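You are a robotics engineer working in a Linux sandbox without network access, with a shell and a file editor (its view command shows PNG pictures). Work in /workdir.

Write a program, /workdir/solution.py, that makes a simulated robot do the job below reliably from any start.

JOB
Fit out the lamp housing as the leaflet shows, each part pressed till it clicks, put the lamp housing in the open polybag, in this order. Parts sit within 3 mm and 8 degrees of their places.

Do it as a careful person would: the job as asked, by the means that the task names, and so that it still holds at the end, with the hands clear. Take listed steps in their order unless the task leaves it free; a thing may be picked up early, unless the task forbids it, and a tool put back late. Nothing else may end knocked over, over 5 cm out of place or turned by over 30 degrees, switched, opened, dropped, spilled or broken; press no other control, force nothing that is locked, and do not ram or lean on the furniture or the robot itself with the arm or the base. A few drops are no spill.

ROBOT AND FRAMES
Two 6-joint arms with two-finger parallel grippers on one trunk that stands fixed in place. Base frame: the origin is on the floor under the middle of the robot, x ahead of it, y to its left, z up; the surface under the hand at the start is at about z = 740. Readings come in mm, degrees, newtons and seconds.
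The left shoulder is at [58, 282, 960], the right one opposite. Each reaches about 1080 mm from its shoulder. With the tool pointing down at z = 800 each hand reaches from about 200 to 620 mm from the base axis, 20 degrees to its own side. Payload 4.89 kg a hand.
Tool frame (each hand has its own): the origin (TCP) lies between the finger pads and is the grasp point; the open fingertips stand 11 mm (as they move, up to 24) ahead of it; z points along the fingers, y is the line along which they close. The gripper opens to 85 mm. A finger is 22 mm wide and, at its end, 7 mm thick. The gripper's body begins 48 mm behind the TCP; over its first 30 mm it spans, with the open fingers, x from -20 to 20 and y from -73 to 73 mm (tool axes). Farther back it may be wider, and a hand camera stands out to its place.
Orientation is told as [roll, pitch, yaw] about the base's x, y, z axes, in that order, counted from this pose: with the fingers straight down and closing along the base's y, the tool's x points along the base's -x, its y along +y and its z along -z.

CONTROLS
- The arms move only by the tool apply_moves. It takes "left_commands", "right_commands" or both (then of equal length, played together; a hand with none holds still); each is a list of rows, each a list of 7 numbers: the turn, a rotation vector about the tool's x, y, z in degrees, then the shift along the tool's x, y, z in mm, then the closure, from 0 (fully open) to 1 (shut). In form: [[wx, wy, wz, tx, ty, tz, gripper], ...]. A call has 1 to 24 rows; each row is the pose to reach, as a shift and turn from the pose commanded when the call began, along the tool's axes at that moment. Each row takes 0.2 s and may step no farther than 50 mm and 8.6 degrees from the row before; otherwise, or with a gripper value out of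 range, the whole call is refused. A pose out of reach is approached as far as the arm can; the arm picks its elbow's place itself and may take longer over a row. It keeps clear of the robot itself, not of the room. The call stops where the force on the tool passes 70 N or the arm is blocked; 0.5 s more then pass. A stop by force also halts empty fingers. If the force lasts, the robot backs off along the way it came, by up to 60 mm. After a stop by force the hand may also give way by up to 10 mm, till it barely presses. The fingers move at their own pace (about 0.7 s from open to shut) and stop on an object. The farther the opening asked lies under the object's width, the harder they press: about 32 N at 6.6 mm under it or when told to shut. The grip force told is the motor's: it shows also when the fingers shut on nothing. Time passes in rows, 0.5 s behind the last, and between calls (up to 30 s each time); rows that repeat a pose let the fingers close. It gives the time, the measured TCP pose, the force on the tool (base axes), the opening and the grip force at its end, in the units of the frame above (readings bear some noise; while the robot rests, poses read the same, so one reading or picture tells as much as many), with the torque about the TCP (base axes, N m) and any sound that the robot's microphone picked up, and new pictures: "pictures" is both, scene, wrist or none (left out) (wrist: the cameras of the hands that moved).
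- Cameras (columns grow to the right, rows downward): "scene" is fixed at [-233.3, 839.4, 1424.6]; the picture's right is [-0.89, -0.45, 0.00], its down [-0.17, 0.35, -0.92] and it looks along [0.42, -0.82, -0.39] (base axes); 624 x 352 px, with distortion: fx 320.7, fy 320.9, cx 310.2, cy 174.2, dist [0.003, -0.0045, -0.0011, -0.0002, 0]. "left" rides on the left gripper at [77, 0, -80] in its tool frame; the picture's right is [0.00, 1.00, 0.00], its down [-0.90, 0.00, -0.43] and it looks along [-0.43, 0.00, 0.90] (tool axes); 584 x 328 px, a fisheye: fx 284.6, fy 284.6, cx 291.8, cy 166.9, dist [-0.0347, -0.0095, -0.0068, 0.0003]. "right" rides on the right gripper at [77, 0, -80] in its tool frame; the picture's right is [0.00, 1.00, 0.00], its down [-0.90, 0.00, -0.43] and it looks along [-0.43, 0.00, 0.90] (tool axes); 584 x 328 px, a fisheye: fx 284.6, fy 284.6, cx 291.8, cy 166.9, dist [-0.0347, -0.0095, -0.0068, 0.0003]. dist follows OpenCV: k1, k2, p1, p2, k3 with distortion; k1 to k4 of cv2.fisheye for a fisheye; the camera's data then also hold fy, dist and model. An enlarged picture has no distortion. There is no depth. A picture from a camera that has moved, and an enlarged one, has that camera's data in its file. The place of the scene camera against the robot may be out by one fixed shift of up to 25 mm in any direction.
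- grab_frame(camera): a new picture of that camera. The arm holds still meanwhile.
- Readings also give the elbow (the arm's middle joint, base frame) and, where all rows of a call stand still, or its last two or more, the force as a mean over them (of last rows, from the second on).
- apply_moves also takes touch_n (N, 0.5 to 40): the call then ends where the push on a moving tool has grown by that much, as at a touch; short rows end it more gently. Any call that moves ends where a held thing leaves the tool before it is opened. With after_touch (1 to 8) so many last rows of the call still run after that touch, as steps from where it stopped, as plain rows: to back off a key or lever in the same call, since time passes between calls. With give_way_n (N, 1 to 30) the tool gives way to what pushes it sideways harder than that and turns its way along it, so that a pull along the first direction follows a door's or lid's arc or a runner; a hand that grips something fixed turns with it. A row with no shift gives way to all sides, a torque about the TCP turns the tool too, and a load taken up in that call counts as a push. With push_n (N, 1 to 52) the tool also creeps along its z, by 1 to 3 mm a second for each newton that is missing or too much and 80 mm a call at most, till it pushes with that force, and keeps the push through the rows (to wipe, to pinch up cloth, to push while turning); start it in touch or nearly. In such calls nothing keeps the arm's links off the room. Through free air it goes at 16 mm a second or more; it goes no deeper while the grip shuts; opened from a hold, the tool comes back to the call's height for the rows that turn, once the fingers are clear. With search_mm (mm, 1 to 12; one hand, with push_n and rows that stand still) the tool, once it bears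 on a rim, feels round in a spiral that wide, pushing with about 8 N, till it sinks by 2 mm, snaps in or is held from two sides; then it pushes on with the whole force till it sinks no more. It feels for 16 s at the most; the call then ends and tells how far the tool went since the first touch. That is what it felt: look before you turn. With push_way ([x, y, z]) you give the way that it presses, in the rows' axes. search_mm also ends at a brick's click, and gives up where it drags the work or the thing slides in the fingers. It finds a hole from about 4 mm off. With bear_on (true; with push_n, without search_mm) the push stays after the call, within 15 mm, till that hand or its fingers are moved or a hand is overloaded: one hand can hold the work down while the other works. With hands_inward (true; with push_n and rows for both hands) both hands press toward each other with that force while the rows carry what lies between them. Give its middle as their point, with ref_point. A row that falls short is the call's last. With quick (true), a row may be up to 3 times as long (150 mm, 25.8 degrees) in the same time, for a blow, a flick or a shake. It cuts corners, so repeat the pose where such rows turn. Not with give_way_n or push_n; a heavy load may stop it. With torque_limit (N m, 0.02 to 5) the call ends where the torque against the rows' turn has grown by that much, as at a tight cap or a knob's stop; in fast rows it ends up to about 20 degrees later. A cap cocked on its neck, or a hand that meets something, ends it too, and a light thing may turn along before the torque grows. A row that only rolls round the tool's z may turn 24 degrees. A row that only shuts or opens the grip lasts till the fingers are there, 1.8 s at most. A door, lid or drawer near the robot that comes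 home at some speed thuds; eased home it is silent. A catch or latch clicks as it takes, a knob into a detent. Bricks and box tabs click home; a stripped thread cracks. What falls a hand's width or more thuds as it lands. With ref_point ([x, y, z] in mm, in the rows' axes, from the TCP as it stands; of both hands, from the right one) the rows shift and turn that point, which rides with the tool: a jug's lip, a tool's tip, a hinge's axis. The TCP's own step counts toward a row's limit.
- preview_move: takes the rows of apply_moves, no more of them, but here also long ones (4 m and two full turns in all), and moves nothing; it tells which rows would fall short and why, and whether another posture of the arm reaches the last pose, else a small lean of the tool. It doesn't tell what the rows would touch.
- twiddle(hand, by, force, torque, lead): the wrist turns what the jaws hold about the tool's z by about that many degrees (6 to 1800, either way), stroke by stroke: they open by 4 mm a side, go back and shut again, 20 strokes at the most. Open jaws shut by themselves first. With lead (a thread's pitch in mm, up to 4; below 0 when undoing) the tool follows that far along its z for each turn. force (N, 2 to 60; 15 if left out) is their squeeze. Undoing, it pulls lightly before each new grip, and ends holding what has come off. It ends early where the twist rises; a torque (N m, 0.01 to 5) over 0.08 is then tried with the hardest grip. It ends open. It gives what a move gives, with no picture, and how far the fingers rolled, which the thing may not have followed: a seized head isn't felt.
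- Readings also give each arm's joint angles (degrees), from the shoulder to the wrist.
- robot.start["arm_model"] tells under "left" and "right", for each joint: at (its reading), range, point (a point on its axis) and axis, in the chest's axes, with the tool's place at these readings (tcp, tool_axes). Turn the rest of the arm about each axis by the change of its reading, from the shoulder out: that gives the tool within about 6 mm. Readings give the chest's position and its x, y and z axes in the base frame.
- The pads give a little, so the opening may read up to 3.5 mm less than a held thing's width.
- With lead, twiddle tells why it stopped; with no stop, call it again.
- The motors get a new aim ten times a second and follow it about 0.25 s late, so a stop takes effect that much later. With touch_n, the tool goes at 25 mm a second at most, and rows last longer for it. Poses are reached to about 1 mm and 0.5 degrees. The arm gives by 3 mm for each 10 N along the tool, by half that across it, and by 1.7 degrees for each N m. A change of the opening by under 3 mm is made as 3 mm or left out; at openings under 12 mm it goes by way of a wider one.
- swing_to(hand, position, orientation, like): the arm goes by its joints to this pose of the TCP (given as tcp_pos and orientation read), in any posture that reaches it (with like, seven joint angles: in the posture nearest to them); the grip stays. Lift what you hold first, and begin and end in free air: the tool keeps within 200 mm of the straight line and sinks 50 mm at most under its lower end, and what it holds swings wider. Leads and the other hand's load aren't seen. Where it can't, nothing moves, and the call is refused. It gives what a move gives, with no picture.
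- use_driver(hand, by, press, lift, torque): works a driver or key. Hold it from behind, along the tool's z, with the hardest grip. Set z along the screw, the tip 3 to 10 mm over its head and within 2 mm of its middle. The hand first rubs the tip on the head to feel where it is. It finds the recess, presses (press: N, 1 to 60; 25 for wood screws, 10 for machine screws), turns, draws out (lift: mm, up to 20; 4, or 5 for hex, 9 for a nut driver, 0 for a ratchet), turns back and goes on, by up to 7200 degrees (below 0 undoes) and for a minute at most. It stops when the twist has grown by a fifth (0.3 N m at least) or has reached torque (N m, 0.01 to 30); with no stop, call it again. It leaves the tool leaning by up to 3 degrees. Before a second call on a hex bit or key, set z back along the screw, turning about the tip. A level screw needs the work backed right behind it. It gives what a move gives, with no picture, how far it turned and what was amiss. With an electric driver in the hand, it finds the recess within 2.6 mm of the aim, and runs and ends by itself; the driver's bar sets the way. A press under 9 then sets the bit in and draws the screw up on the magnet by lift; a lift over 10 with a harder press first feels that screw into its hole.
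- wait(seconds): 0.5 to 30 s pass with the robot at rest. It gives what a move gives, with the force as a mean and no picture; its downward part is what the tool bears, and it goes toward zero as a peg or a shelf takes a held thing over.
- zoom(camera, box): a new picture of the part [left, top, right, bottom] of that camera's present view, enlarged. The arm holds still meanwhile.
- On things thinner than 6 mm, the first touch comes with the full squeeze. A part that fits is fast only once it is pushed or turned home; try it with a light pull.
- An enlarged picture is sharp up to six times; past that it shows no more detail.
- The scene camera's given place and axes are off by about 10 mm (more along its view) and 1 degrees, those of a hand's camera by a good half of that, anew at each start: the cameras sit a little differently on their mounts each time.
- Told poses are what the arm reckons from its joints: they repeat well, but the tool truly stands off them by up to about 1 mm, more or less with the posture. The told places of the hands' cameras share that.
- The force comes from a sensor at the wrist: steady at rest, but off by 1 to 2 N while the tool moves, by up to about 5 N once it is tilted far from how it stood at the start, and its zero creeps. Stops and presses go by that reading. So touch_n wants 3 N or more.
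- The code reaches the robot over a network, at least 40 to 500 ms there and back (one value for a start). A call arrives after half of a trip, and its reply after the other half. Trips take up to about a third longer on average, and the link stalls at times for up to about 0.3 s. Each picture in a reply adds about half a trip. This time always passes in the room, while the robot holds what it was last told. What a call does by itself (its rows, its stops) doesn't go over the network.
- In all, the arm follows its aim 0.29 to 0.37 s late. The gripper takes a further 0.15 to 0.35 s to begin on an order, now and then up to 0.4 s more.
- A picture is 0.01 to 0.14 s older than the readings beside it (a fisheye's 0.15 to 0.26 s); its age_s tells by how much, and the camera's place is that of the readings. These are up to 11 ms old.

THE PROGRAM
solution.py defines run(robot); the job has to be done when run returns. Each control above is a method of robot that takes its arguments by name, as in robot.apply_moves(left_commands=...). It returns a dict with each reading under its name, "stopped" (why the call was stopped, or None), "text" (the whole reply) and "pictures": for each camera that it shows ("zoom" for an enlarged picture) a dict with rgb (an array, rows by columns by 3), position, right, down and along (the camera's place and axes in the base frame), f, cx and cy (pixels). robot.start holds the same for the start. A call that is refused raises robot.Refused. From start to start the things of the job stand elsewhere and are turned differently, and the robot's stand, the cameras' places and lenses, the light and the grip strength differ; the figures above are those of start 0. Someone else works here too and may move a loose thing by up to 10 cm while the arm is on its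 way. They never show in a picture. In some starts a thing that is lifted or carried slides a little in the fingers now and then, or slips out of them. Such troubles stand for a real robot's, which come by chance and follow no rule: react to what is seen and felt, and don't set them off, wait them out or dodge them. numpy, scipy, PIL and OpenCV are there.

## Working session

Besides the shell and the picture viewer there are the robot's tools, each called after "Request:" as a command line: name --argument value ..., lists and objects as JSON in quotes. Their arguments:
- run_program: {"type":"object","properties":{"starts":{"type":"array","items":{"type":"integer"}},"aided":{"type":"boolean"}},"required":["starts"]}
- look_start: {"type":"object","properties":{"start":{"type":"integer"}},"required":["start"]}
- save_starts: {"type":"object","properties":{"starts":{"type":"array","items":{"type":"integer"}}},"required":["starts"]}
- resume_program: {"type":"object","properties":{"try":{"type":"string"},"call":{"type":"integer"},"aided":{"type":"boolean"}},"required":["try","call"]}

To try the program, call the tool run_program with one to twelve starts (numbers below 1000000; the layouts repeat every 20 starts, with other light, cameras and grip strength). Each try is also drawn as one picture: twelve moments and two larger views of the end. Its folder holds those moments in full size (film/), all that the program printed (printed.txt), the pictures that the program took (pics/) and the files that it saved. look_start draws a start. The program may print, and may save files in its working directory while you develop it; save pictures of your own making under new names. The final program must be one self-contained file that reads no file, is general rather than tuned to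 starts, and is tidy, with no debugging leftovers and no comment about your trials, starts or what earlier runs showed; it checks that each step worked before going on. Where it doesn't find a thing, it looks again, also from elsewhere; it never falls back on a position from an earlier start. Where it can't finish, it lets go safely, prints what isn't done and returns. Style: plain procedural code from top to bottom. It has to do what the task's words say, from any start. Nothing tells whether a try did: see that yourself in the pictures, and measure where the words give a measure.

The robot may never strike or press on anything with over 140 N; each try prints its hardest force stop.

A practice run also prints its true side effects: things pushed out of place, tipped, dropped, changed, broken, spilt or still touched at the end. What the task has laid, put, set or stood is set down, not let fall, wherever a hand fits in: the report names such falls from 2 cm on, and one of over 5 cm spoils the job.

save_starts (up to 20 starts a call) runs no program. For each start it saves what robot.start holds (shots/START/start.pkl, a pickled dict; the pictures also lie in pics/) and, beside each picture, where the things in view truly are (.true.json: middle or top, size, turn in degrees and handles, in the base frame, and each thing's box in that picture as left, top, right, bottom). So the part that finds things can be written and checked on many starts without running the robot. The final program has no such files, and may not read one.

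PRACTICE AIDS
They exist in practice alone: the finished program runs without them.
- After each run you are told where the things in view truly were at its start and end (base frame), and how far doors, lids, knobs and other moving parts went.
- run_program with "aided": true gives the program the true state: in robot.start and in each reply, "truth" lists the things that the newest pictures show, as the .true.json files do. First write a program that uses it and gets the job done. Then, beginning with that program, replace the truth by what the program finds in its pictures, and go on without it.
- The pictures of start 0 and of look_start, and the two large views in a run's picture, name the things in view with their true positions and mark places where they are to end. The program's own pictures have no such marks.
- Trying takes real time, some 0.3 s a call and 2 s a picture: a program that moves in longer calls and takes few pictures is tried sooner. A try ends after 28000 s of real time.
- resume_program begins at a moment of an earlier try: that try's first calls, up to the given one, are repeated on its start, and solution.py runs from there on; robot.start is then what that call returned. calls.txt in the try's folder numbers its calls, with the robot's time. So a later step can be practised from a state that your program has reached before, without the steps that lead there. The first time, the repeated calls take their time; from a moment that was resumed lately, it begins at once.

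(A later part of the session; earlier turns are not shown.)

```bash
cd /workdir && cat src/g_bench.py src/h_parts.py
```

```text
# ---------------------------------------------------------------- the map of the bench

MAP_HALF = np.array([400, 620])
SLIDING = np.eye(6)[[0, 1, 5]]
RACK_TOP = (46, 108, 1, lambda x, y: ((abs(x) < 32) & (abs(y) < 75)) - 1.5 * ((abs(x - 2.5) < 11) & (abs(abs(y) - 86) < 11)))
BAG_RIM = (140, 140, 2, lambda x, y: np.maximum(abs(x), abs(y)) < 115)
LEAFLET_EDGE = (36, 250, 2, lambda x, y: (x > 0) & (abs(y) < 210))


def map_view(image):
    """An image of the map's size as a view from far above, one pixel to the millimetre."""
    eye = frame(bench["middle"][:3, 3] + 1e6 * UP, X, -UP)
    return {"hand": None, "rgb": image, "told": eye, "f": 1e6, "centre": MAP_HALF[::-1]}


def map_points():
    x, y = plane_points(*MAP_HALF, 1)
    return apply(bench["middle"], np.dstack([x, y, 0 * x]))


def draw_map(views):
    """Paints the views into the map: each place from its steepest view, and newer views over older ones."""
    points = map_points()
    bench["quality"] *= 0.5
    for view in views:
        hidden = np.uint8(fingers_in(view))
        for name, pieces in (("housing", HOUSING + NEST), ("leaflet", LEAFLET), ("bag", [1.1 * BAG[0]])):
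            if name in things:
                hidden |= cv2.dilate(silhouette(view, pieces, things[name]), np.ones((7, 7), np.uint8))
        pixels, rays = project(view, points), view["told"][:3, 3] - points
        quality = (sample(np.float32(hidden), pixels, 1) == 0) * (rays[..., 2] / norm(rays, axis=2)) ** 3
        better = quality > bench["quality"]
        bench["tones"][better], bench["quality"][better] = sample(tones(view), pixels)[better], quality[better]


def new_map(views):
    shape = tuple(2 * MAP_HALF + 1)
    bench.update(middle=shift(things["housing"][:2, 3] + (60, 100), TABLE + 7),
                 tones=np.zeros((*shape, 3), np.float32), quality=np.zeros(shape, np.float32))
    draw_map(views)


def find_leaflet(views):
    cool, _, light = bench["tones"].transpose(2, 0, 1)
    paper = np.float32(ramp(cool, 0.1, 0.25) * ramp(light, 0.1, 0.4))
    guess = shift(things["housing"][:2, 3] + (200, 60), TABLE)
    likeness, pose = match(map_view(paper), paper, LEAFLET_EDGE, guess, 160, range(-30, 31, 3))
    return likeness, fit_outline([marked(view, "leaflet") for view in views], LEAFLET, pose, (12, 8, 5, 3), SLIDING)


def find_bag(view):
    view = marked(view, "bag")
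    guess = shift(view["told"][:2, 3], TABLE + 110)
    likeness, pose = match(view, np.nan_to_num(view["like"]), BAG_RIM, guess, 130, range(-45, 45, 5))
    return likeness, fit_outline([view], BAG, shift(0, 0, -110) @ pose, (10, 6, 4), SLIDING)


def find_rack(views):
    warm = np.clip(-bench["tones"][..., 0], -0.3, 0.25)
    likeness, pose = match(map_view(warm), warm, RACK_TOP, shift(things["housing"][:2, 3] + (0, 200), TABLE), 260,
                           range(-90, 90, 6))
    return likeness, fit_outline([marked(view, "rack") for view in views], BOARD, pose, (5, 3, 2, 2), SLIDING)


def grown(mask, size):
    return cv2.dilate(np.uint8(mask), np.ones((size, size), np.uint8)) > 0


def shrunk(mask, size):
    return ~grown(~mask, size)


def misfits(sides, colours):
    """For each kind of part, how much a patch with these sides and colours differs from it."""
    orange, light = np.mean(colours[:, 0] < -0.45), np.median(colours[:, 2])
    result = {}
    for kind, usual_light in (("clip", -0.4), ("grommet", -0.6), ("block", 0.4), ("cover", 0), ("driver", 0.8)):
        faces = [np.sort(np.delete(SIZES[kind], axis)) for axis in range(3)]
        shape = min(norm(np.log(np.sort(sides) + 4) - np.log(face + 7)) for face in faces if face[1] > 15)
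        result[kind] = shape + 0.5 * abs(light - usual_light) + ((orange > 0.1) != (kind == "block"))
    return result


def read_map():
    """Lists the loose parts that the map shows, takes them as obstacles, and notes where the bench is bare."""
    colours, known = bench["tones"], bench["quality"] > 0
    cool, green, light = colours.transpose(2, 0, 1)
    wood = shrunk(known & (abs(cool) < 0.12) & (cv2.blur(green, (5, 5)) < 0.035), 7)
    _, labels, stats, _ = cv2.connectedComponentsWithStats(np.uint8(wood))
    bare = np.uint8(np.isin(labels, 1 + np.flatnonzero(stats[1:, cv2.CC_STAT_AREA] > 20000)))
    bench["space"] = cv2.distanceTransform(bare, cv2.DIST_L2, 3)
    top = cv2.fillConvexPoly(0 * bare, cv2.convexHull(cv2.findNonZero(bare)), 1) > 0
    tabs = grown(silhouette(map_view(bare), STEEL_TABS, things["rack"]), 11)
    loose = np.where(tabs, grown(shrunk(light < -0.15, 3), 3), True) & ((cool > 0.14) | (cool < -0.45)) & top & known
    outlines = cv2.findContours(np.uint8(shrunk(grown(loose, 4), 4)), cv2.RETR_EXTERNAL, cv2.CHAIN_APPROX_SIMPLE)[0]
    for name in [name for name in obstacles if name.startswith("part")]:
        del obstacles[name]
    bench["parts"] = []
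    for line in outlines:
        ground = np.float32(line[:, 0, ::-1] - MAP_HALF + bench["middle"][:2, 3])
        middle, sides, _ = cv2.minAreaRect(ground)
        if cv2.contourArea(line) > 45 and min(sides) > 3 and max(sides) < 130:
            inside = cv2.drawContours(0 * bare, [line], 0, 1, -1) > 0
            on_rack = (abs(apply(inv(things["rack"]), [*middle, TABLE])[:2]) < (34, 77)).all()
            floor = TABLE + 8 * on_rack
            part = {"name": f"part {len(bench['parts'])}", "middle": np.array([*middle, floor + 7]), "floor": floor,
                    "line": line, "misfits": misfits(sides, colours[inside])}
            height = 23 if cv2.contourArea(line) > 900 else 18
            add_obstacle(part["name"], [np.array([(x, y, z) for x, y in ground for z in (TABLE, floor + height)])], np.eye(4))
            bench["parts"].append(part)


def wipe_from_map(part):
    patch = grown(cv2.drawContours(np.zeros_like(bench["quality"], np.uint8), [part["line"]], 0, 1, -1), 9)
    bench["tones"][patch] = 0
    read_map()


# ---------------------------------------------------------------- the exact pose of a loose part

def top_of(pose):
    """The axis of a part that points up most nearly, in its own frame."""
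    axis = np.argmax(abs(pose[2, :3]))
    return np.sign(pose[2, axis]) * np.eye(3)[axis]


def levelled(pose):
    """The pose, turned by the least that stands the part square on one of its sides."""
    top = pose[:3, :3] @ top_of(pose)
    upright = turn(np.cross(top, UP) + 1e-12, angle_between(top, UP))
    return shift(pose[:3, 3]) @ upright @ shift(-pose[:3, 3]) @ pose


def set_on(floor, kind, pose):
    return shift(0, 0, floor - apply(pose, np.vstack(SHAPES[kind]))[:, 2].min()) @ pose


def ways_to_lie(kind, tumbled):
    if kind == "clip":
        rests, swings = [turn(X, roll) for roll in (90, 270, 0, 180)], range(0, 360, 30)
    elif kind == "grommet":
        rests, swings = ([turn(X, 90), turn(X, 180)], range(0, 360, 45)) if tumbled else ([np.eye(4)], [0])
    else:
        rests, swings = [turn(X, 90), turn(Y, 90)] if tumbled else [np.eye(4)], range(0, 180, 30)
    return [turn(UP, swing) @ rest for rest in rests for swing in swings]


def colour_at(views, points):
    """The mean tones at the points, from the first view, which is the steepest."""
    return sample(tones(views[0]), [project(views[0], points)])[0].mean(0)


def right_way_round(kind, views, pose):
    """Tells apart the poses of a box that have one outline, by what its faces show."""
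    if kind != "driver":
        return pose
    stripe = box(np.linspace(-25, 25, 11), (-13.5,), (11,))
    return max((pose, pose @ turn(UP, 180)), key=lambda guess: colour_at(views, apply(guess, stripe))[0])


def find_pose(kind, views, part):
    """The pose of the part that best explains the views, and how well it does."""
    pieces, best = SHAPES[kind], (0, None)
    for tumbled in (False, True):
        guesses = [set_on(part["floor"], kind, shift(part["middle"]) @ lie) for lie in ways_to_lie(kind, tumbled)]
        free = np.eye(6) if kind == "clip" else np.eye(6)[[0, 1, 2, 5]]
        guesses = [fit_outline(views, pieces, guess, (7, 6, 5, 4, 2), free) for guess in guesses]
        guesses.sort(key=lambda guess: -agreement(views, pieces, guess))
        for guess in guesses[:6]:
            pose = fit_outline(views, pieces, guess, (3, 2, 2, 1, 1, 0.7, 0.7))
            best = max(best, (agreement(views, pieces, pose), pose), key=lambda pair: pair[0])
        if kind == "clip" or best[0] > 0.9:
            break
    score, pose = best
    if score > 0.5:
        resting = set_on(part["floor"], kind, levelled(pose))
        if angle_between(pose[2, :3], top_of(pose)) < 4 and abs(resting[2, 3] - pose[2, 3]) < 1.5:
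            pose = fit_outline(views, pieces, resting, (1, 0.7, 0.7), SLIDING)
        pose = right_way_round(kind, views, pose)
    return score, pose
```

```bash
cd /workdir && cat dev/collect.py dev/t7.py dev/t9.py dev/t11.py dev/data.py dev/show.py; ls runs; cat runs/018_start3*/calls.txt | head -5
```

```text
import pickle, time
def run(robot):
    begin(robot)
    truth={}
    def note():
        for t in readings.get('truth',[]): truth[t['name'],tuple(t['centre'])]=t
    note()
    for cam in ('scene',): readings.update(robot.grab_frame(camera=cam)); note()
    log={'cameras':cameras,'truth':truth,'views':{}}
    V=log['views']
    H=np.array([t for t in truth.values() if t['name']=='lamp housing'][0]['centre'],float); H[2]=TABLE+HOUSING_HEIGHT
    add_obstacle('housing',HOUSING+NEST,shift(H)); add_obstacle('bag',BAG,shift(H[0],H[1]-290,TABLE))
    add_obstacle('high',[box((H[0]+100,1500),(-600,700),(TABLE,TABLE+275))],np.eye(4))
    park(robot,'left')
    h='right'
    V['first']=look(robot,h,np.array([660,0,TABLE]),1000,480,0,76)
    for k,(x,y,el) in enumerate([(0,-290,88),(120,-30,72),(-120,-30,80)]):
        V[f'tileR{k}']=look(robot,h,np.array([H[0]+x,H[1]+y,TABLE]),240,430,0,el)
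    del obstacles['high']
    add_obstacle('leaflet',[LEAFLET[0]*[1,1.4,1]],shift(H[0]+125,H[1]+40,TABLE))
    cal=[(250,0,64),(180,75,60),(180,-75,60),(180,0,46),(200,20,85)]
    for k,c in enumerate(cal): V[f'calR{k}']=look(robot,h,H,85,*c)
    park(robot,h); h='left'
    for k,c in enumerate(cal): V[f'calL{k}']=look(robot,h,H,85,*c)
    for k,(x,y,el) in enumerate([(-90,150,80),(120,150,72),(120,400,72),(-90,400,80)]):
        V[f'tileL{k}']=look(robot,h,np.array([H[0]+x,H[1]+y,TABLE]),240,400,0,el)
    readings.update(robot.grab_frame(camera='left')); note()
    for k,t in enumerate(list(truth.values())):
        if t['name'].split()[-1] in SHAPES:
            for j,c in enumerate([(180,-40,64),(180,50,52)]):
                V[f"{t['name'].split()[-1]}{k}_{j}"]=look(robot,h,np.array(t['centre'],float),55 if 'driver' in t['name'] else 40,*c)
    for j,c in enumerate([(220,0,85),(200,0,42),(200,70,42)]): V[f'rack{j}']=look(robot,h,np.array([H[0]-100,H[1]+235,750]),100,*c)
    print(readings['clock'],time.process_time())
    pickle.dump(log,open('log.pkl','wb'))
exec(open('dev/data.py').read())
out={}; ims=[]
for n in range(20,40):
    L=load(n); V=L['views']; t0=time.time()
    for h in HANDS: cameras[h]['correction']=np.eye(4)
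    v=V['first']; im=np.log(np.float32(v['rgb'])+8); white=im.mean(2)-1.5*(im[...,0]-im[...,2]); white-=np.median(white); white[fingers_in(v)]=0
    s,P=match(v,white,DISC,shift(660,0,790),260)
    P[2,3]=TABLE+HOUSING_HEIGHT
    v=V['calR0']; s2,P2=match(v,brightness(v),DECK,P,20,range(0,360,3))
    print(n,'disc %.2f'%s,P[:2,3]-L['H'][:2],'deck %.2f'%s2,P2[:2,3]-L['H'][:2],round(heading(P2[:3,0])))
    out[n]={}
    for h in 'RL':
        Hh,C,fit,seen=solve_mount([V[f'cal{h}{k}'] for k in range(5)],P2)
        e=fit.fun[:-6]
        print('   ',h,[len(m) for v,m in seen],'rms %.2f max %.2f'%(e.std(),abs(e).max()),Hh[:2,3]-L['H'][:2],'%.2f'%heading(Hh[:3,0]),fit.x[3:],'%.1fs'%(time.time()-t0))
        if n%3==0:
            for v,m in seen: ims+=[np.hstack([flatten(v,bgr(v),Hh@shift(p),6,6,.2) for p in np.vstack([SCREWS,BOSSES])])]
        out[n]['left' if h=='L' else 'right']=(Hh,C)
pickle.dump(out,open('dev/cal.pkl','wb'))
montage(ims,5,1)exec(open('dev/data.py').read())
def hues(V):
    for h,c in (('left','L'),('right','R')):
        col=np.vstack([log_colours(v)[::4,::4].reshape(-1,3) for k,v in V.items() if k.startswith('tile'+c)])
        col=col[col[:,0]<np.percentile(col[:,0],55)]
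        cameras[h]['bench hue']=np.median(col[:,:2],0)
def tiles(V): return [v for k,v in V.items() if k.startswith('tile')]
def prep(n,verbose=False):
    L=load(n); V=L['views']; hues(V); t0=time.time(); H=things['housing'][:3,3]
    new_map(tiles(V))
    s1,lf=find_leaflet(tiles(V)); things['leaflet']=lf
    s2,bag=find_bag(V['tileR0']); things['bag']=bag
    new_map(tiles(V))
    s3,rack=find_rack(tiles(V)); things['rack']=rack
    if verbose: print(n,cameras['left']['bench hue'],cameras['right']['bench hue'],'leaflet %.2f'%s1,apply(lf,[96.5,0,0])[:2],'%.0f'%(heading(lf[:3,0])-90),'bag %.2f'%s2,bag[:2,3]-H[:2],'%.0f'%heading(bag[:3,0]),'rack %.2f'%s3,rack[:2,3]-H[:2],'%.1f'%heading(rack[:3,0]),'%.1fs'%(time.time()-t0))
    return L
if __name__=='__main__':
    ims=[]
    for n in range(20,40):
        prep(n,True)
        t=bench['tones']
        im=np.uint8(np.clip(np.dstack([t[...,2]+t[...,0]/2,t[...,2]+2*t[...,1],t[...,2]-t[...,0]/2])*130+110,0,255)*(bench['quality']>0)[...,None])
        if n%2==0: ims.append(label(im[::-1,::-1],n))
    montage(ims[:9],3,.5)
exec(open('dev/t9.py').read().split("if __name__")[0])
def overlay(v,pieces,pose):
    im=(255*(bgr(v)/255)**.7).astype(np.uint8)
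    for u,w in project(v,outline(v,pieces,pose,200)[0]): cv2.circle(im,(int(round(u)),int(round(w))),1,(0,255,0),-1)
    return im
if __name__=='__main__':
  ims=[]; out={}
  for n in range(20,40):
    L=prep(n); read_map(); V=L['views']; print(n,len(bench['parts'])); found=[]
    for p in bench['parts']:
        k=min(p['misfits'],key=p['misfits'].get); m=sorted(p['misfits'].values())
        d,kk,t=min([(norm(np.array(t['centre'][:2])-p['middle'][:2]),kk,t) for kk in SHAPES for t in L['T'].get(kk,[])],key=lambda a:a[0])
        if kk!=k or d>8 or m[1]-m[0]<.2: print('   odd',k,p['middle'],{a:round(float(b),2) for a,b in p['misfits'].items()},'truth %.1f %s'%(d,kk))
        if d>15: continue
        names=[f'{kk}{i}_{j}' for i,tt in enumerate(L['truth'].values()) if tt is t for j in (0,1)]
        if names[0] not in V: continue
        vs=[marked(V[a],kk) for a in names]; t0=time.time()
        s,P=find_pose(kk,vs,p)
        if P is None: print('   none',kk); continue
        Q=P@FLAT@shift(10,0,-12.5) if kk=='clip' else P
        print('   %-8s %.2f'%(kk,s),Q[:3,3]-t['centre'],'yaw %.1f'%((heading(Q[:3,0])-t['yaw']+180)%360-180),'tilt %.1f'%(angle_between(Q[:3,2],UP)-t['tilt']),'%.1fs'%(time.time()-t0))
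        if s<(.8 if kk=='clip' else .92): ims+=[label(overlay(v,SHAPES[kk],P),n) for v in vs]
        found.append((kk,P,p['name']))
    out[n]=dict(found=found,things=dict(things),bench=dict(bench),obstacles=dict(obstacles),cameras=pickle.loads(pickle.dumps(cameras)))
  pickle.dump(out,open('dev/state.pkl','wb'))
  montage(ims[:24],6,.54)
import sys,pickle,glob,time
sys.path.insert(0,'dev')
from show import *
exec(''.join(open(f).read() for f in sorted(glob.glob('src/[a-y]_*.py'))))
np.set_printoptions(precision=2,suppress=True,linewidth=170)
def load(n):
    L=pickle.load(open(glob.glob(f'runs/01[678]_start{n}/log.pkl')[0],'rb'))
    cameras.update(L['cameras']); obstacles.clear(); things.clear(); bench.clear()
    T={}
    for (name,c),t in L['truth'].items(): T.setdefault(name.split()[-1],[]).append(t)
    L['T']=T; L['H']=np.array([*T['housing'][0]['centre'][:2],TABLE+HOUSING_HEIGHT])
    C=pickle.load(open('dev/cal.pkl','rb'))[n]
    for h in HANDS: cameras[h]['correction']=C[h][1]
    things['housing']=C['left'][0]
    return L
def bgr(v): return np.ascontiguousarray(v['rgb'][...,::-1])
import sys,pickle,cv2,numpy as np
def montage(ims,cols,sc,out='v/m.png'):
    ims=[cv2.resize(i,None,fx=sc,fy=sc,interpolation=cv2.INTER_CUBIC if sc>1 else cv2.INTER_AREA) for i in ims]
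    ims=[i if i.ndim==3 else np.dstack([i]*3) for i in ims]
    h=max(i.shape[0] for i in ims); w=max(i.shape[1] for i in ims)
    rows=-(-len(ims)//cols); M=np.zeros((rows*h,cols*w,3),np.uint8)
    for k,i in enumerate(ims): M[k//cols*h:k//cols*h+i.shape[0],k%cols*w:k%cols*w+i.shape[1]]=i
    cv2.imwrite(out,M)
def label(im,t):
    im=np.ascontiguousarray(im); cv2.putText(im,str(t),(4,24),0,.8,(0,255,255),2); return im
if __name__=='__main__':
    L=pickle.load(open(sys.argv[1],'rb'))
    montage([label(v['rgb'][::-1,::-1,::-1],k) for k,v in L['views'].items()],6,.54)
002_start0
003_start0
004_start0
005_start0
006_start0
007_start0
008_start0
009_start0
010_start0
011_start0
012_start0
013_start0
014_start0
015_start0
016_start21
016_start22
017_start20
017_start23
017_start24
017_start25
017_start26
017_start27
017_start28
017_start29
017_start30
018_start31
018_start32
018_start33
018_start34
018_start35
018_start36
018_start37
018_start38
018_start39
1 0.1 s grab_frame
2 2.4 s apply_moves
3 4.8 s apply_moves
4 5.0 s zoom
5 7.7 s apply_moves
```

```bash
cd /workdir && cat dev/e11.py | head -120; sed -n 1,60p runs/012_start0/printed.txt | cut -c1-400
```

```text
def run(robot):
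    now.update(robot.start); h='left'
    np.set_printoptions(precision=2)
    c=np.zeros(3); p0,R0=pose(h); g=0
    def go(d,n=1,hold=0,**k):
        nonlocal c
        d=np.array(d,float); c=c+d
        call(robot,h,[[0,0,0,*(R0.T@d*i/n),g] for i in range(1,n+1)]+[[0,0,0,*(R0.T@d),g]]*hold,**k)
        p,R=pose(h); return ' '.join('%.1f'%a for a in p-p0-c)
    go([100,0,-100],4)
    for g in (0,1):
        go([0,0,0],hold=3)
        for d,n,hold,k in (([0,0,-1],1,0,{}),([0,0,-1],1,1,{}),([0,0,-2],1,1,{}),([0,0,-5],1,1,{}),([0,0,-3],3,2,dict(touch_n=5)),([.3,0,0],1,1,{}),([0,1,0],1,1,{}),([0,0,0],1,1,dict(give_way_n=10))):
            print(g,d,n,hold,k,' | '.join(go(d,n,hold,**k) for _ in range(8)))
down t 294.9 r [711.7, -40.9, 838.7] [-0.3, 0.2, -0.3] F [-0.6, -0.4, -0.4] T [0.06, -0.11, 0.0] o 16.0 0.0  
shut t 296.5 r [711.6, -40.8, 838.8] [-0.2, 0.2, -0.3] F [-0.6, -0.2, -0.9] T [0.13, -0.15, -0.03] o 2.7 26.9  
up5 t 298.0 r [712.9, -39.5, 842.9] [0.2, 0.1, 0.1] F [-0.4, -0.3, -3.3] T [-0.05, -0.07, 0.0] o 2.7 27.3  
up10 t 299.6 r [711.8, -40.4, 849.5] [-0.4, -0.1, 0.1] F [0.4, -0.7, -3.1] T [0.0, 0.04, 0.0] o 2.7 27.6  
up20 t 301.1 r [711.2, -39.9, 859.5] [0.3, 0.0, 0.1] F [-0.5, -0.7, -2.6] T [0.02, -0.08, -0.01] o 2.7 27.4  
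up40 t 303.1 r [712.6, -39.5, 879.1] [0.3, 0.0, 0.1] F [-0.5, -0.5, -2.5] T [-0.04, -0.08, -0.01] o 2.7 27.6  
up80 t 306.0 r [711.8, -40.3, 918.9] [0.0, 0.1, -0.4] F [0.0, -1.1, -2.0] T [0.05, 0.0, 0.0] o 2.7 27.3  
up125 t 309.2 r [712.1, -40.1, 964.3] [-0.1, 0.1, 0.1] F [-0.4, -0.5, -2.7] T [-0.03, -0.07, -0.01] o 2.7 27.6  
[([713.0, 0.0, 927.0], -90.0, 0)]
over t 313.8 r [712.3, -330.0, 964.7] [-0.2, 0.0, 0.1] F [0.7, 0.1, -2.4] T [-0.1, 0.09, 0.0] o 2.7 27.2  
[([713.0, -290.0, 927.0], -90.0, 1)]
low t 318.2 r [712.5, -329.3, 829.8] [-0.2, -0.4, 0.1] F [0.3, -1.0, -2.7] T [0.05, 0.03, 0.02] o 2.7 27.3  
 t 322.1 r [711.6, -329.8, 809.6] [0.2, -0.1, 0.1] F [-0.4, -1.2, -2.4] T [0.09, -0.05, 0.02] o 2.7 27.8  ['stopped in row 16 (right hand): touch']
 t 323.7 r [711.7, -329.9, 809.7] [0.2, -0.1, 0.1] F [-0.5, -1.0, -2.5] T [0.08, -0.05, 0.02] o 2.7 27.4  
open t 325.2 r [711.7, -329.9, 809.7] [0.2, -0.1, 0.1] F [0.2, -1.0, -0.2] T [0.15, 0.01, 0.0] o 16.0 0.0  
up t 328.2 r [712.7, -329.8, 989.0] [-0.1, 0.1, -0.4] F [0.1, -0.6, -0.1] T [0.09, 0.0, -0.02] o 16.0 0.0  
[([712.0, -290.0, 772.0], -90.0, 0)]
```

```bash
cd /workdir && wc -l dev/e*.py dev/core.py && cat dev/core.py && cat dev/e12.py && for d in runs/01[0-5]*; do echo $d; tail -n 12 $d/printed.txt | cut -c1-260; done
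```

```text
   13 dev/e1.py
   13 dev/e10.py
   14 dev/e11.py
   13 dev/e12.py
   35 dev/e2.py
   14 dev/e3.py
   36 dev/e4.py
   17 dev/e5.py
   21 dev/e6.py
   20 dev/e7.py
    7 dev/e8.py
   20 dev/e9.py
   77 dev/core.py
  300 total
import numpy as np, cv2, pickle
from scipy.spatial.transform import Rotation
np.set_printoptions(precision=1,suppress=True,linewidth=160)
UP = np.array([0., 0, 1])
DOWNWARD = np.diag([-1., 1, -1])
now = {}
grip = {'left':0,'right':0}
def unit(v): return np.asarray(v, float) / np.linalg.norm(v)
def turn(axis, degrees): return Rotation.from_rotvec(unit(axis) * degrees, degrees=True).as_matrix()
def rotvec(R): return Rotation.from_matrix(R).as_rotvec(degrees=True)
def pose(h):
    return np.array(now[h + '_tcp_pos']), Rotation.from_euler('xyz', now[h + '_orientation'], degrees=True).as_matrix() @ DOWNWARD
def ori(r,p,y): return Rotation.from_euler('xyz',[r,p,y],degrees=True).as_matrix()@DOWNWARD
def wrist_axis(h,p,z):
    s=1 if h=='left' else -1
    w=p-242*z-[60,420*s,960]
    heading=np.arctan2(w[1],w[0])+s*np.arcsin(min(1,134/np.hypot(*w[:2])))
    m=np.array([-np.sin(heading),np.cos(heading),0])
    return w,m,unit(np.cross(z,m))
def spin(h,p,R):
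    d=wrist_axis(h,p,R[:,2])[2]
    return np.degrees(np.arctan2(d@R[:,1],-d@R[:,0]))
def from_spin(h,p,z,a):
    x=-turn(z,a)@wrist_axis(h,p,z)[2]
    return np.c_[x,np.cross(z,x),z]
def brief(r,h,tag=''):
    if r['stopped']: r=dict(r,stopped='',text=r['text'].replace('; the commanded pose now lies on the row\'s line, as far along as the tool got','').replace('the force on the tool changed by as much as was asked','touch'))
    extra=[l for l in r['text'].split('\n') if not l.startswith(('left_','right_','chest','clock')) and 'allow a turn' not in l]
    print(tag,'t',r['clock'],h[0],r[h+'_tcp_pos'],r[h+'_orientation'],'F',r[h+'_wrist_force'],'T',r[h+'_torque'],'o',r[h+'_opening'],r[h+'_finger_force'],r['stopped'] or '',extra or '')
def call(robot,h,rows,tag=None,**k):
    r=robot.apply_moves(**{h+'_commands':[[float(a) for a in row] for row in rows]},**k); now.update(r)
    if tag is not None or r['stopped'] or 'reach' in r['text']: brief(r,h,tag or '')
    return r
def move(robot,h,p,R=None,step=45,hold=0,tag=None,**k):
    p0,R0=pose(h); p=np.array(p,float)
    if R is None: R=R0
    a0,a1=spin(h,p0,R0),spin(h,p,R)
    n=max(1,int(np.ceil(np.linalg.norm(p-p0)/step)))
    while True:
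        way=[(p0,R0)]+[(p0+(p-p0)*t,from_spin(h,p0+(p-p0)*t,unit(R0[:,2]*(1-t)+R[:,2]*t),a0+(a1-a0)*t)) for t in np.arange(1,n+1)/n]
        if max(np.linalg.norm(rotvec(a[1].T@b[1])) for a,b in zip(way,way[1:]))<7.5: break
        n+=1
    way+=[way[-1]]*hold
    while len(way)>1:
        part=way[1:21]; b,B=way[0]; way=way[len(part):]
        r=call(robot,h,[[*rotvec(B.T@Q),*(B.T@(q-b)),grip[h]] for q,Q in part],tag if len(way)==1 else None,**k)
        if r['stopped']: break
    return r
def place(robot,h,p,R,tag=None,**k):
    move(robot,h,p,R,hold=1,**k)
    for _ in range(3):
        q,Q=pose(h)
        if np.linalg.norm(q-p)<.2 and np.linalg.norm(rotvec(Q.T@R))<.15: break
        move(robot,h,p,R,hold=1)
    if tag is not None: brief(now,h,tag)
def jaws(robot,h,w,tag=None,**k):
    grip[h]=float(np.clip(1-w/85,0,1))
    return call(robot,h,[[0,0,0,0,0,0,grip[h]]]*2,tag,**k)
def proj(pic,P):
    d=np.atleast_2d(P)-np.array(pic['position'])
    x,y,z=d@np.array(pic['right']),d@np.array(pic['down']),d@np.array(pic['along'])
    if pic.get('model')=='fisheye':
        r=np.hypot(x,y)+1e-9; t=np.arctan2(r,z); k=pic['dist']
        td=t*(1+k[0]*t**2+k[1]*t**4+k[2]*t**6+k[3]*t**8)
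        return np.c_[pic['cx']+pic['f']*td*x/r,pic['cy']+pic['fy']*td*y/r]
    return np.c_[pic['cx']+pic['f']*x/z,pic['cy']+pic['f']*y/z]
def snap(robot,h,P,w,name):
    pic=robot.grab_frame(camera=h)['pictures'][h]
    u,v=proj(pic,P)[0]; H,W=pic['rgb'].shape[:2]
    u=np.clip(u,w/2,W-w/2); v=np.clip(v,w/2,H-w/2)
    z=robot.zoom(camera=h,box=[u-w/2,v-w/2,u+w/2,v+w/2])['pictures']['zoom']
    cv2.imwrite(name+'.png',z['rgb'][::-1,::-1,::-1]); pickle.dump((z,dict(pose=(pose('left'),pose('right')),open=(now['left_opening'],now['right_opening']))),open(name+'.pkl','wb'))
    return z
def lookpose(P,dist,az,el):
    R=ori(0,-(90-el-25.5),az)
    cam=np.array(P)-dist*R@np.array([-.4305,0,.9026])
    return cam-R@np.array([77,0,-80.]),R
def run(robot):
    now.update(robot.start); h='left'; grip[h]=1
    p0,G=pose(h)
    for dx,dy in [(0,0),(.5,0),(1,0),(1.5,0),(2.2,0),(-.5,0),(-1,0),(-1.5,0),(-2.2,0),(-3,0),(0,1),(0,2),(0,3),(0,-1),(0,-2),(0,-3)]:
        move(robot,h,p0+[dx+3,dy,2]); move(robot,h,p0+[dx,dy,0],hold=1)
        a=pose(h)[0]
        r=move(robot,h,a-14*UP,step=1.,touch_n=5)
        b=pose(h)[0]
        print((dx,dy),a-p0,b-p0,b[2],r['left_wrist_force'],r['left_orientation'],'heard' in r['text'])
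        move(robot,h,[*b[:2],p0[2]])
    move(robot,h,p0+[2,-1.5,-2],hold=1)
    r=call(robot,h,[[0,0,0,0,0,0,1]]*3,push_n=24,search_mm=4,push_way=list(G.T@-UP)); print(r['text']); 
    snap(robot,h,O+[0,66.8,66.5],98,'pressed'); truth('clip')
runs/010_start0
0 t 97.0 l [713.0, 93.0, 812.3] [0.6, 26.3, 90.1] F [-3.7, 0.1, 17.3] T [-0.26, 0.03, -0.11] o 13.7 31.4  
1 t 98.2 l [712.8, 93.1, 811.7] [0.6, 26.3, 90.1] F [-5.3, 0.7, 18.4] T [-0.3, 0.04, -0.12] o 13.7 31.5  ['heard: snap']
2 t 99.3 l [712.8, 93.1, 811.6] [0.6, 26.3, 90.1] F [-4.4, 0.5, 19.7] T [-0.3, 0.09, -0.12] o 13.7 31.9  
3 t 100.5 l [712.9, 93.1, 811.6] [0.6, 26.4, 90.1] F [-5.0, 0.7, 21.9] T [-0.34, 0.09, -0.13] o 13.7 32.0  
4 t 101.6 l [712.9, 93.1, 811.5] [0.6, 26.5, 90.0] F [-5.7, 0.5, 24.1] T [-0.32, 0.09, -0.14] o 13.7 31.9  
5 t 102.8 l [713.0, 93.1, 811.5] [0.3, 26.5, 89.8] F [-6.2, 0.6, 25.9] T [-0.38, 0.15, -0.11] o 13.7 31.9  
6 t 103.9 l [713.0, 93.1, 811.5] [0.3, 26.5, 89.7] F [-7.1, 0.6, 28.3] T [-0.37, 0.14, -0.12] o 13.7 31.8  
7 t 105.0 l [712.9, 93.0, 811.1] [0.1, 26.5, 89.7] F [-4.8, 1.5, 28.6] T [-0.38, 0.17, -0.12] o 13.7 31.6  
8 t 106.2 l [712.9, 93.0, 809.5] [0.1, 26.4, 89.7] F [-4.7, 1.4, 28.7] T [-0.36, 0.14, -0.1] o 13.7 32.6  
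9 t 107.4 l [712.9, 92.9, 809.0] [0.1, 26.4, 89.7] F [-4.7, 1.7, 28.4] T [-0.39, 0.14, -0.09] o 13.7 31.9  
[([637.0, 334.0, 747.0], -128.0, 135), ([713.0, 76.0, 794.0], 90.0, 2)]
runs/011_start0
touch t 261.3 l [746.2, -0.2, 837.2] [0.1, -0.1, -0.2] F [0.0, 0.2, 0.5] T [-0.03, 0.03, 0.02] o 65.9 32.1  ['stopped in row 9 (left hand): touch']
    [746.2, -0.2, 837.1] [0.4, -0.2, 2.5] 
    [746.2, -0.3, 837.1] [0.0, 0.1, 4.4] 
    [746.3, -0.3, 837.0] [-0.1, 0.5, 6.6] 
    [746.3, -0.2, 837.0] [0.4, -1.5, 7.9] 
    [746.4, -0.2, 836.9] [-0.9, 0.9, 10.0] 
    [746.3, -0.2, 836.9] [1.2, -0.2, 11.3] 
    [746.5, -0.4, 836.9] [-1.8, 1.3, 13.7] 
    [746.5, -0.4, 836.7] [0.1, 0.2, 14.6] 
    [746.2, -0.1, 835.8] [-2.0, 0.3, 15.4] ['heard: snap']
open t 273.6 l [746.2, -0.1, 835.8] [0.0, -0.1, -0.2] F [0.5, 0.0, -0.1] T [0.0, 0.08, 0.02] o 74.9 0.1  
[([745.0, 0.0, 821.0], -90.0, 0)]
runs/012_start0
up40 t 303.1 r [712.6, -39.5, 879.1] [0.3, 0.0, 0.1] F [-0.5, -0.5, -2.5] T [-0.04, -0.08, -0.01] o 2.7 27.6  
up80 t 306.0 r [711.8, -40.3, 918.9] [0.0, 0.1, -0.4] F [0.0, -1.1, -2.0] T [0.05, 0.0, 0.0] o 2.7 27.3  
up125 t 309.2 r [712.1, -40.1, 964.3] [-0.1, 0.1, 0.1] F [-0.4, -0.5, -2.7] T [-0.03, -0.07, -0.01] o 2.7 27.6  
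[([713.0, 0.0, 927.0], -90.0, 0)]
over t 313.8 r [712.3, -330.0, 964.7] [-0.2, 0.0, 0.1] F [0.7, 0.1, -2.4] T [-0.1, 0.09, 0.0] o 2.7 27.2  
[([713.0, -290.0, 927.0], -90.0, 1)]
low t 318.2 r [712.5, -329.3, 829.8] [-0.2, -0.4, 0.1] F [0.3, -1.0, -2.7] T [0.05, 0.03, 0.02] o 2.7 27.3  
 t 322.1 r [711.6, -329.8, 809.6] [0.2, -0.1, 0.1] F [-0.4, -1.2, -2.4] T [0.09, -0.05, 0.02] o 2.7 27.8  ['stopped in row 16 (right hand): touch']
 t 323.7 r [711.7, -329.9, 809.7] [0.2, -0.1, 0.1] F [-0.5, -1.0, -2.5] T [0.08, -0.05, 0.02] o 2.7 27.4  
open t 325.2 r [711.7, -329.9, 809.7] [0.2, -0.1, 0.1] F [0.2, -1.0, -0.2] T [0.15, 0.01, 0.0] o 16.0 0.0  
up t 328.2 r [712.7, -329.8, 989.0] [-0.1, 0.1, -0.4] F [0.1, -0.6, -0.1] T [0.09, 0.0, -0.02] o 16.0 0.0  
[([712.0, -290.0, 772.0], -90.0, 0)]
runs/013_start0
[-8.  0.  0.] 1 0  err [0.5 0.3 0.4] [0. 0. 0.]
[ 0. -8.  0.] 1 0  err [-0.4  0.3  0.3] [0. 0. 0.]
[16.  0.  0.] 1 0  err [ 0.4  0.2 -0.1] [0. 0. 0.]
[ 0. 16.  0.] 1 0  err [0.4 0.7 0.3] [-0.1  0.   0. ]
[-16.   0.   0.] 1 0  err [-0.2  0.4  0.2] [0. 0. 0.]
[  0. -16.   0.] 1 0  err [-0.1  0.1  0.2] [0. 0. 0.]
[  0.   0. -10.] 10 0  err [0.5 0.2 0.5] [0. 0. 0.]
[ 0.  0. 10.] 10 0  err [-0.1  0.2  0.1] [0. 0. 0.]
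[  0.   0. -10.] 10 0  err [0.1 0.2 0.4] [0. 0. 0.]
[  0.   0. -10.] 4 0  err [-0.1  0.1 -0.5] [0. 0. 0.]
[  0.   0. -10.] 4 3  err [-0.1 -0.1  0.5] [0. 0. 0.]
[0. 0. 0.] 1 0  err [-0.1 -0.1  0.5] [0. 0. 0.]
runs/014_start0
0 [0, 0, -3] 3 2 {'touch_n': 5} 0.1 0.7 -0.2 | 0.1 0.6 0.0 | 0.1 0.6 -0.2 | 0.3 0.6 0.1 | 0.1 0.4 -0.1 | 0.1 0.3 0.0 | 0.4 0.4 -0.2 | 0.0 0.6 0.0
0 [0.3, 0, 0] 1 1 {} -0.2 0.6 0.1 | -0.5 0.6 0.1 | 0.1 0.9 -0.1 | 0.3 0.0 -0.1 | 0.0 0.0 -0.1 | 0.4 0.4 -0.1 | 0.1 0.3 -0.1 | -0.2 0.3 -0.1
0 [0, 1, 0] 1 1 {} 0.2 0.5 -0.1 | -0.3 0.3 -0.2 | 0.2 0.6 -0.1 | 0.2 -0.4 -0.1 | 0.5 0.1 -0.1 | 0.2 0.1 -0.1 | -0.3 -0.2 0.1 | 0.2 0.2 0.0
0 [0, 0, 0] 1 1 {'give_way_n': 10} 0.2 0.2 0.0 | 0.2 0.2 0.0 | 0.2 0.2 0.0 | 0.2 0.2 0.0 | 0.2 0.2 0.0 | 0.2 0.2 0.0 | 0.2 0.2 0.0 | 0.2 0.2 0.0
1 [0, 0, -1] 1 0 {} -0.1 0.1 -0.1 | 0.1 0.2 -0.1 | -0.1 0.1 -0.1 | 0.0 0.3 -0.1 | 0.1 0.2 -0.2 | 0.1 0.3 -0.1 | 0.4 0.0 -0.2 | 0.0 0.3 0.1
1 [0, 0, -1] 1 1 {} 0.2 0.3 -0.1 | 0.1 0.0 0.2 | 0.2 0.1 0.1 | 0.2 0.3 0.0 | 0.2 0.1 0.2 | -0.1 0.1 -0.1 | 0.2 0.1 0.0 | 0.1 0.2 0.0
1 [0, 0, -2] 1 1 {} 0.0 0.2 0.0 | 0.1 0.3 0.1 | 0.1 0.4 -0.1 | 0.0 0.3 -0.2 | 0.0 0.2 -0.2 | 0.0 0.0 -0.1 | 0.1 0.0 -0.1 | 0.4 0.2 -0.1
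1 [0, 0, -5] 1 1 {} 0.0 0.2 -0.2 | 0.2 0.4 0.6 | 0.2 0.3 0.3 | 0.3 0.1 0.1 | 0.2 0.3 0.1 | 0.5 0.2 0.1 | 0.4 0.2 -0.1 | 0.3 0.2 -0.2
1 [0, 0, -3] 3 2 {'touch_n': 5} 0.5 0.3 -0.1 | 0.5 0.1 -0.1 | 0.6 0.2 -0.2 | 0.4 0.2 0.0 | 0.5 0.3 0.3 | 0.6 0.2 0.1 | 0.8 0.3 0.0 | 1.0 0.2 -0.2
1 [0.3, 0, 0] 1 1 {} 0.7 0.2 -0.1 | 0.4 0.2 -0.1 | 0.1 0.2 -0.1 | -0.2 0.2 -0.1 | 0.3 0.9 -0.2 | 0.0 0.9 -0.1 | -0.3 0.9 -0.1 | 0.5 0.0 -0.3
1 [0, 1, 0] 1 1 {} 0.0 0.2 -0.1 | -0.3 0.1 -0.2 | 0.3 0.3 0.1 | -0.3 0.3 0.2 | 0.3 0.8 0.1 | -0.3 0.6 -0.1 | 0.1 0.6 -0.1 | -0.2 0.5 0.2
1 [0, 0, 0] 1 1 {'give_way_n': 10} -0.2 0.5 0.2 | -0.2 0.5 0.2 | -0.2 0.5 0.2 | -0.2 0.5 0.2 | -0.2 0.5 0.2 | -0.2 0.5 0.2 | -0.2 0.5 0.2 | -0.2 0.5 0.2
runs/015_start0
right_mean force: [0.08, -0.24, 0.25]
right_torque: [0.02, 0.0, -0.01]
right_opening: 85.0
right_finger_force: 0.1
right_joint angles: [-31.1, -15.8, 0.0, 102.5, 86.7, 90.3, -31.2]
right_elbow: [-36.0, -354.0, 1369.1]
left joints allow a turn about the tool's z of: [270.0, -70.0]
the left tool went since the first touch: [-0.6, -1.4, -11.6]
chest position: [-0.4, 0.1, 960.0]
chest axes: [[1.0, -0.0001, 0.0002], [0.0001, 1.0, 0.0001], [-0.0002, -0.0001, 1.0]]
stopped in row 3 (left hand): it sank and bears again, or is held from two sides; the commanded pose is now the measured one
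[([637.0, 334.0, 747.0], -128.0, 135), ([714.0, 72.0, 792.0], 91.0, 16)]
```

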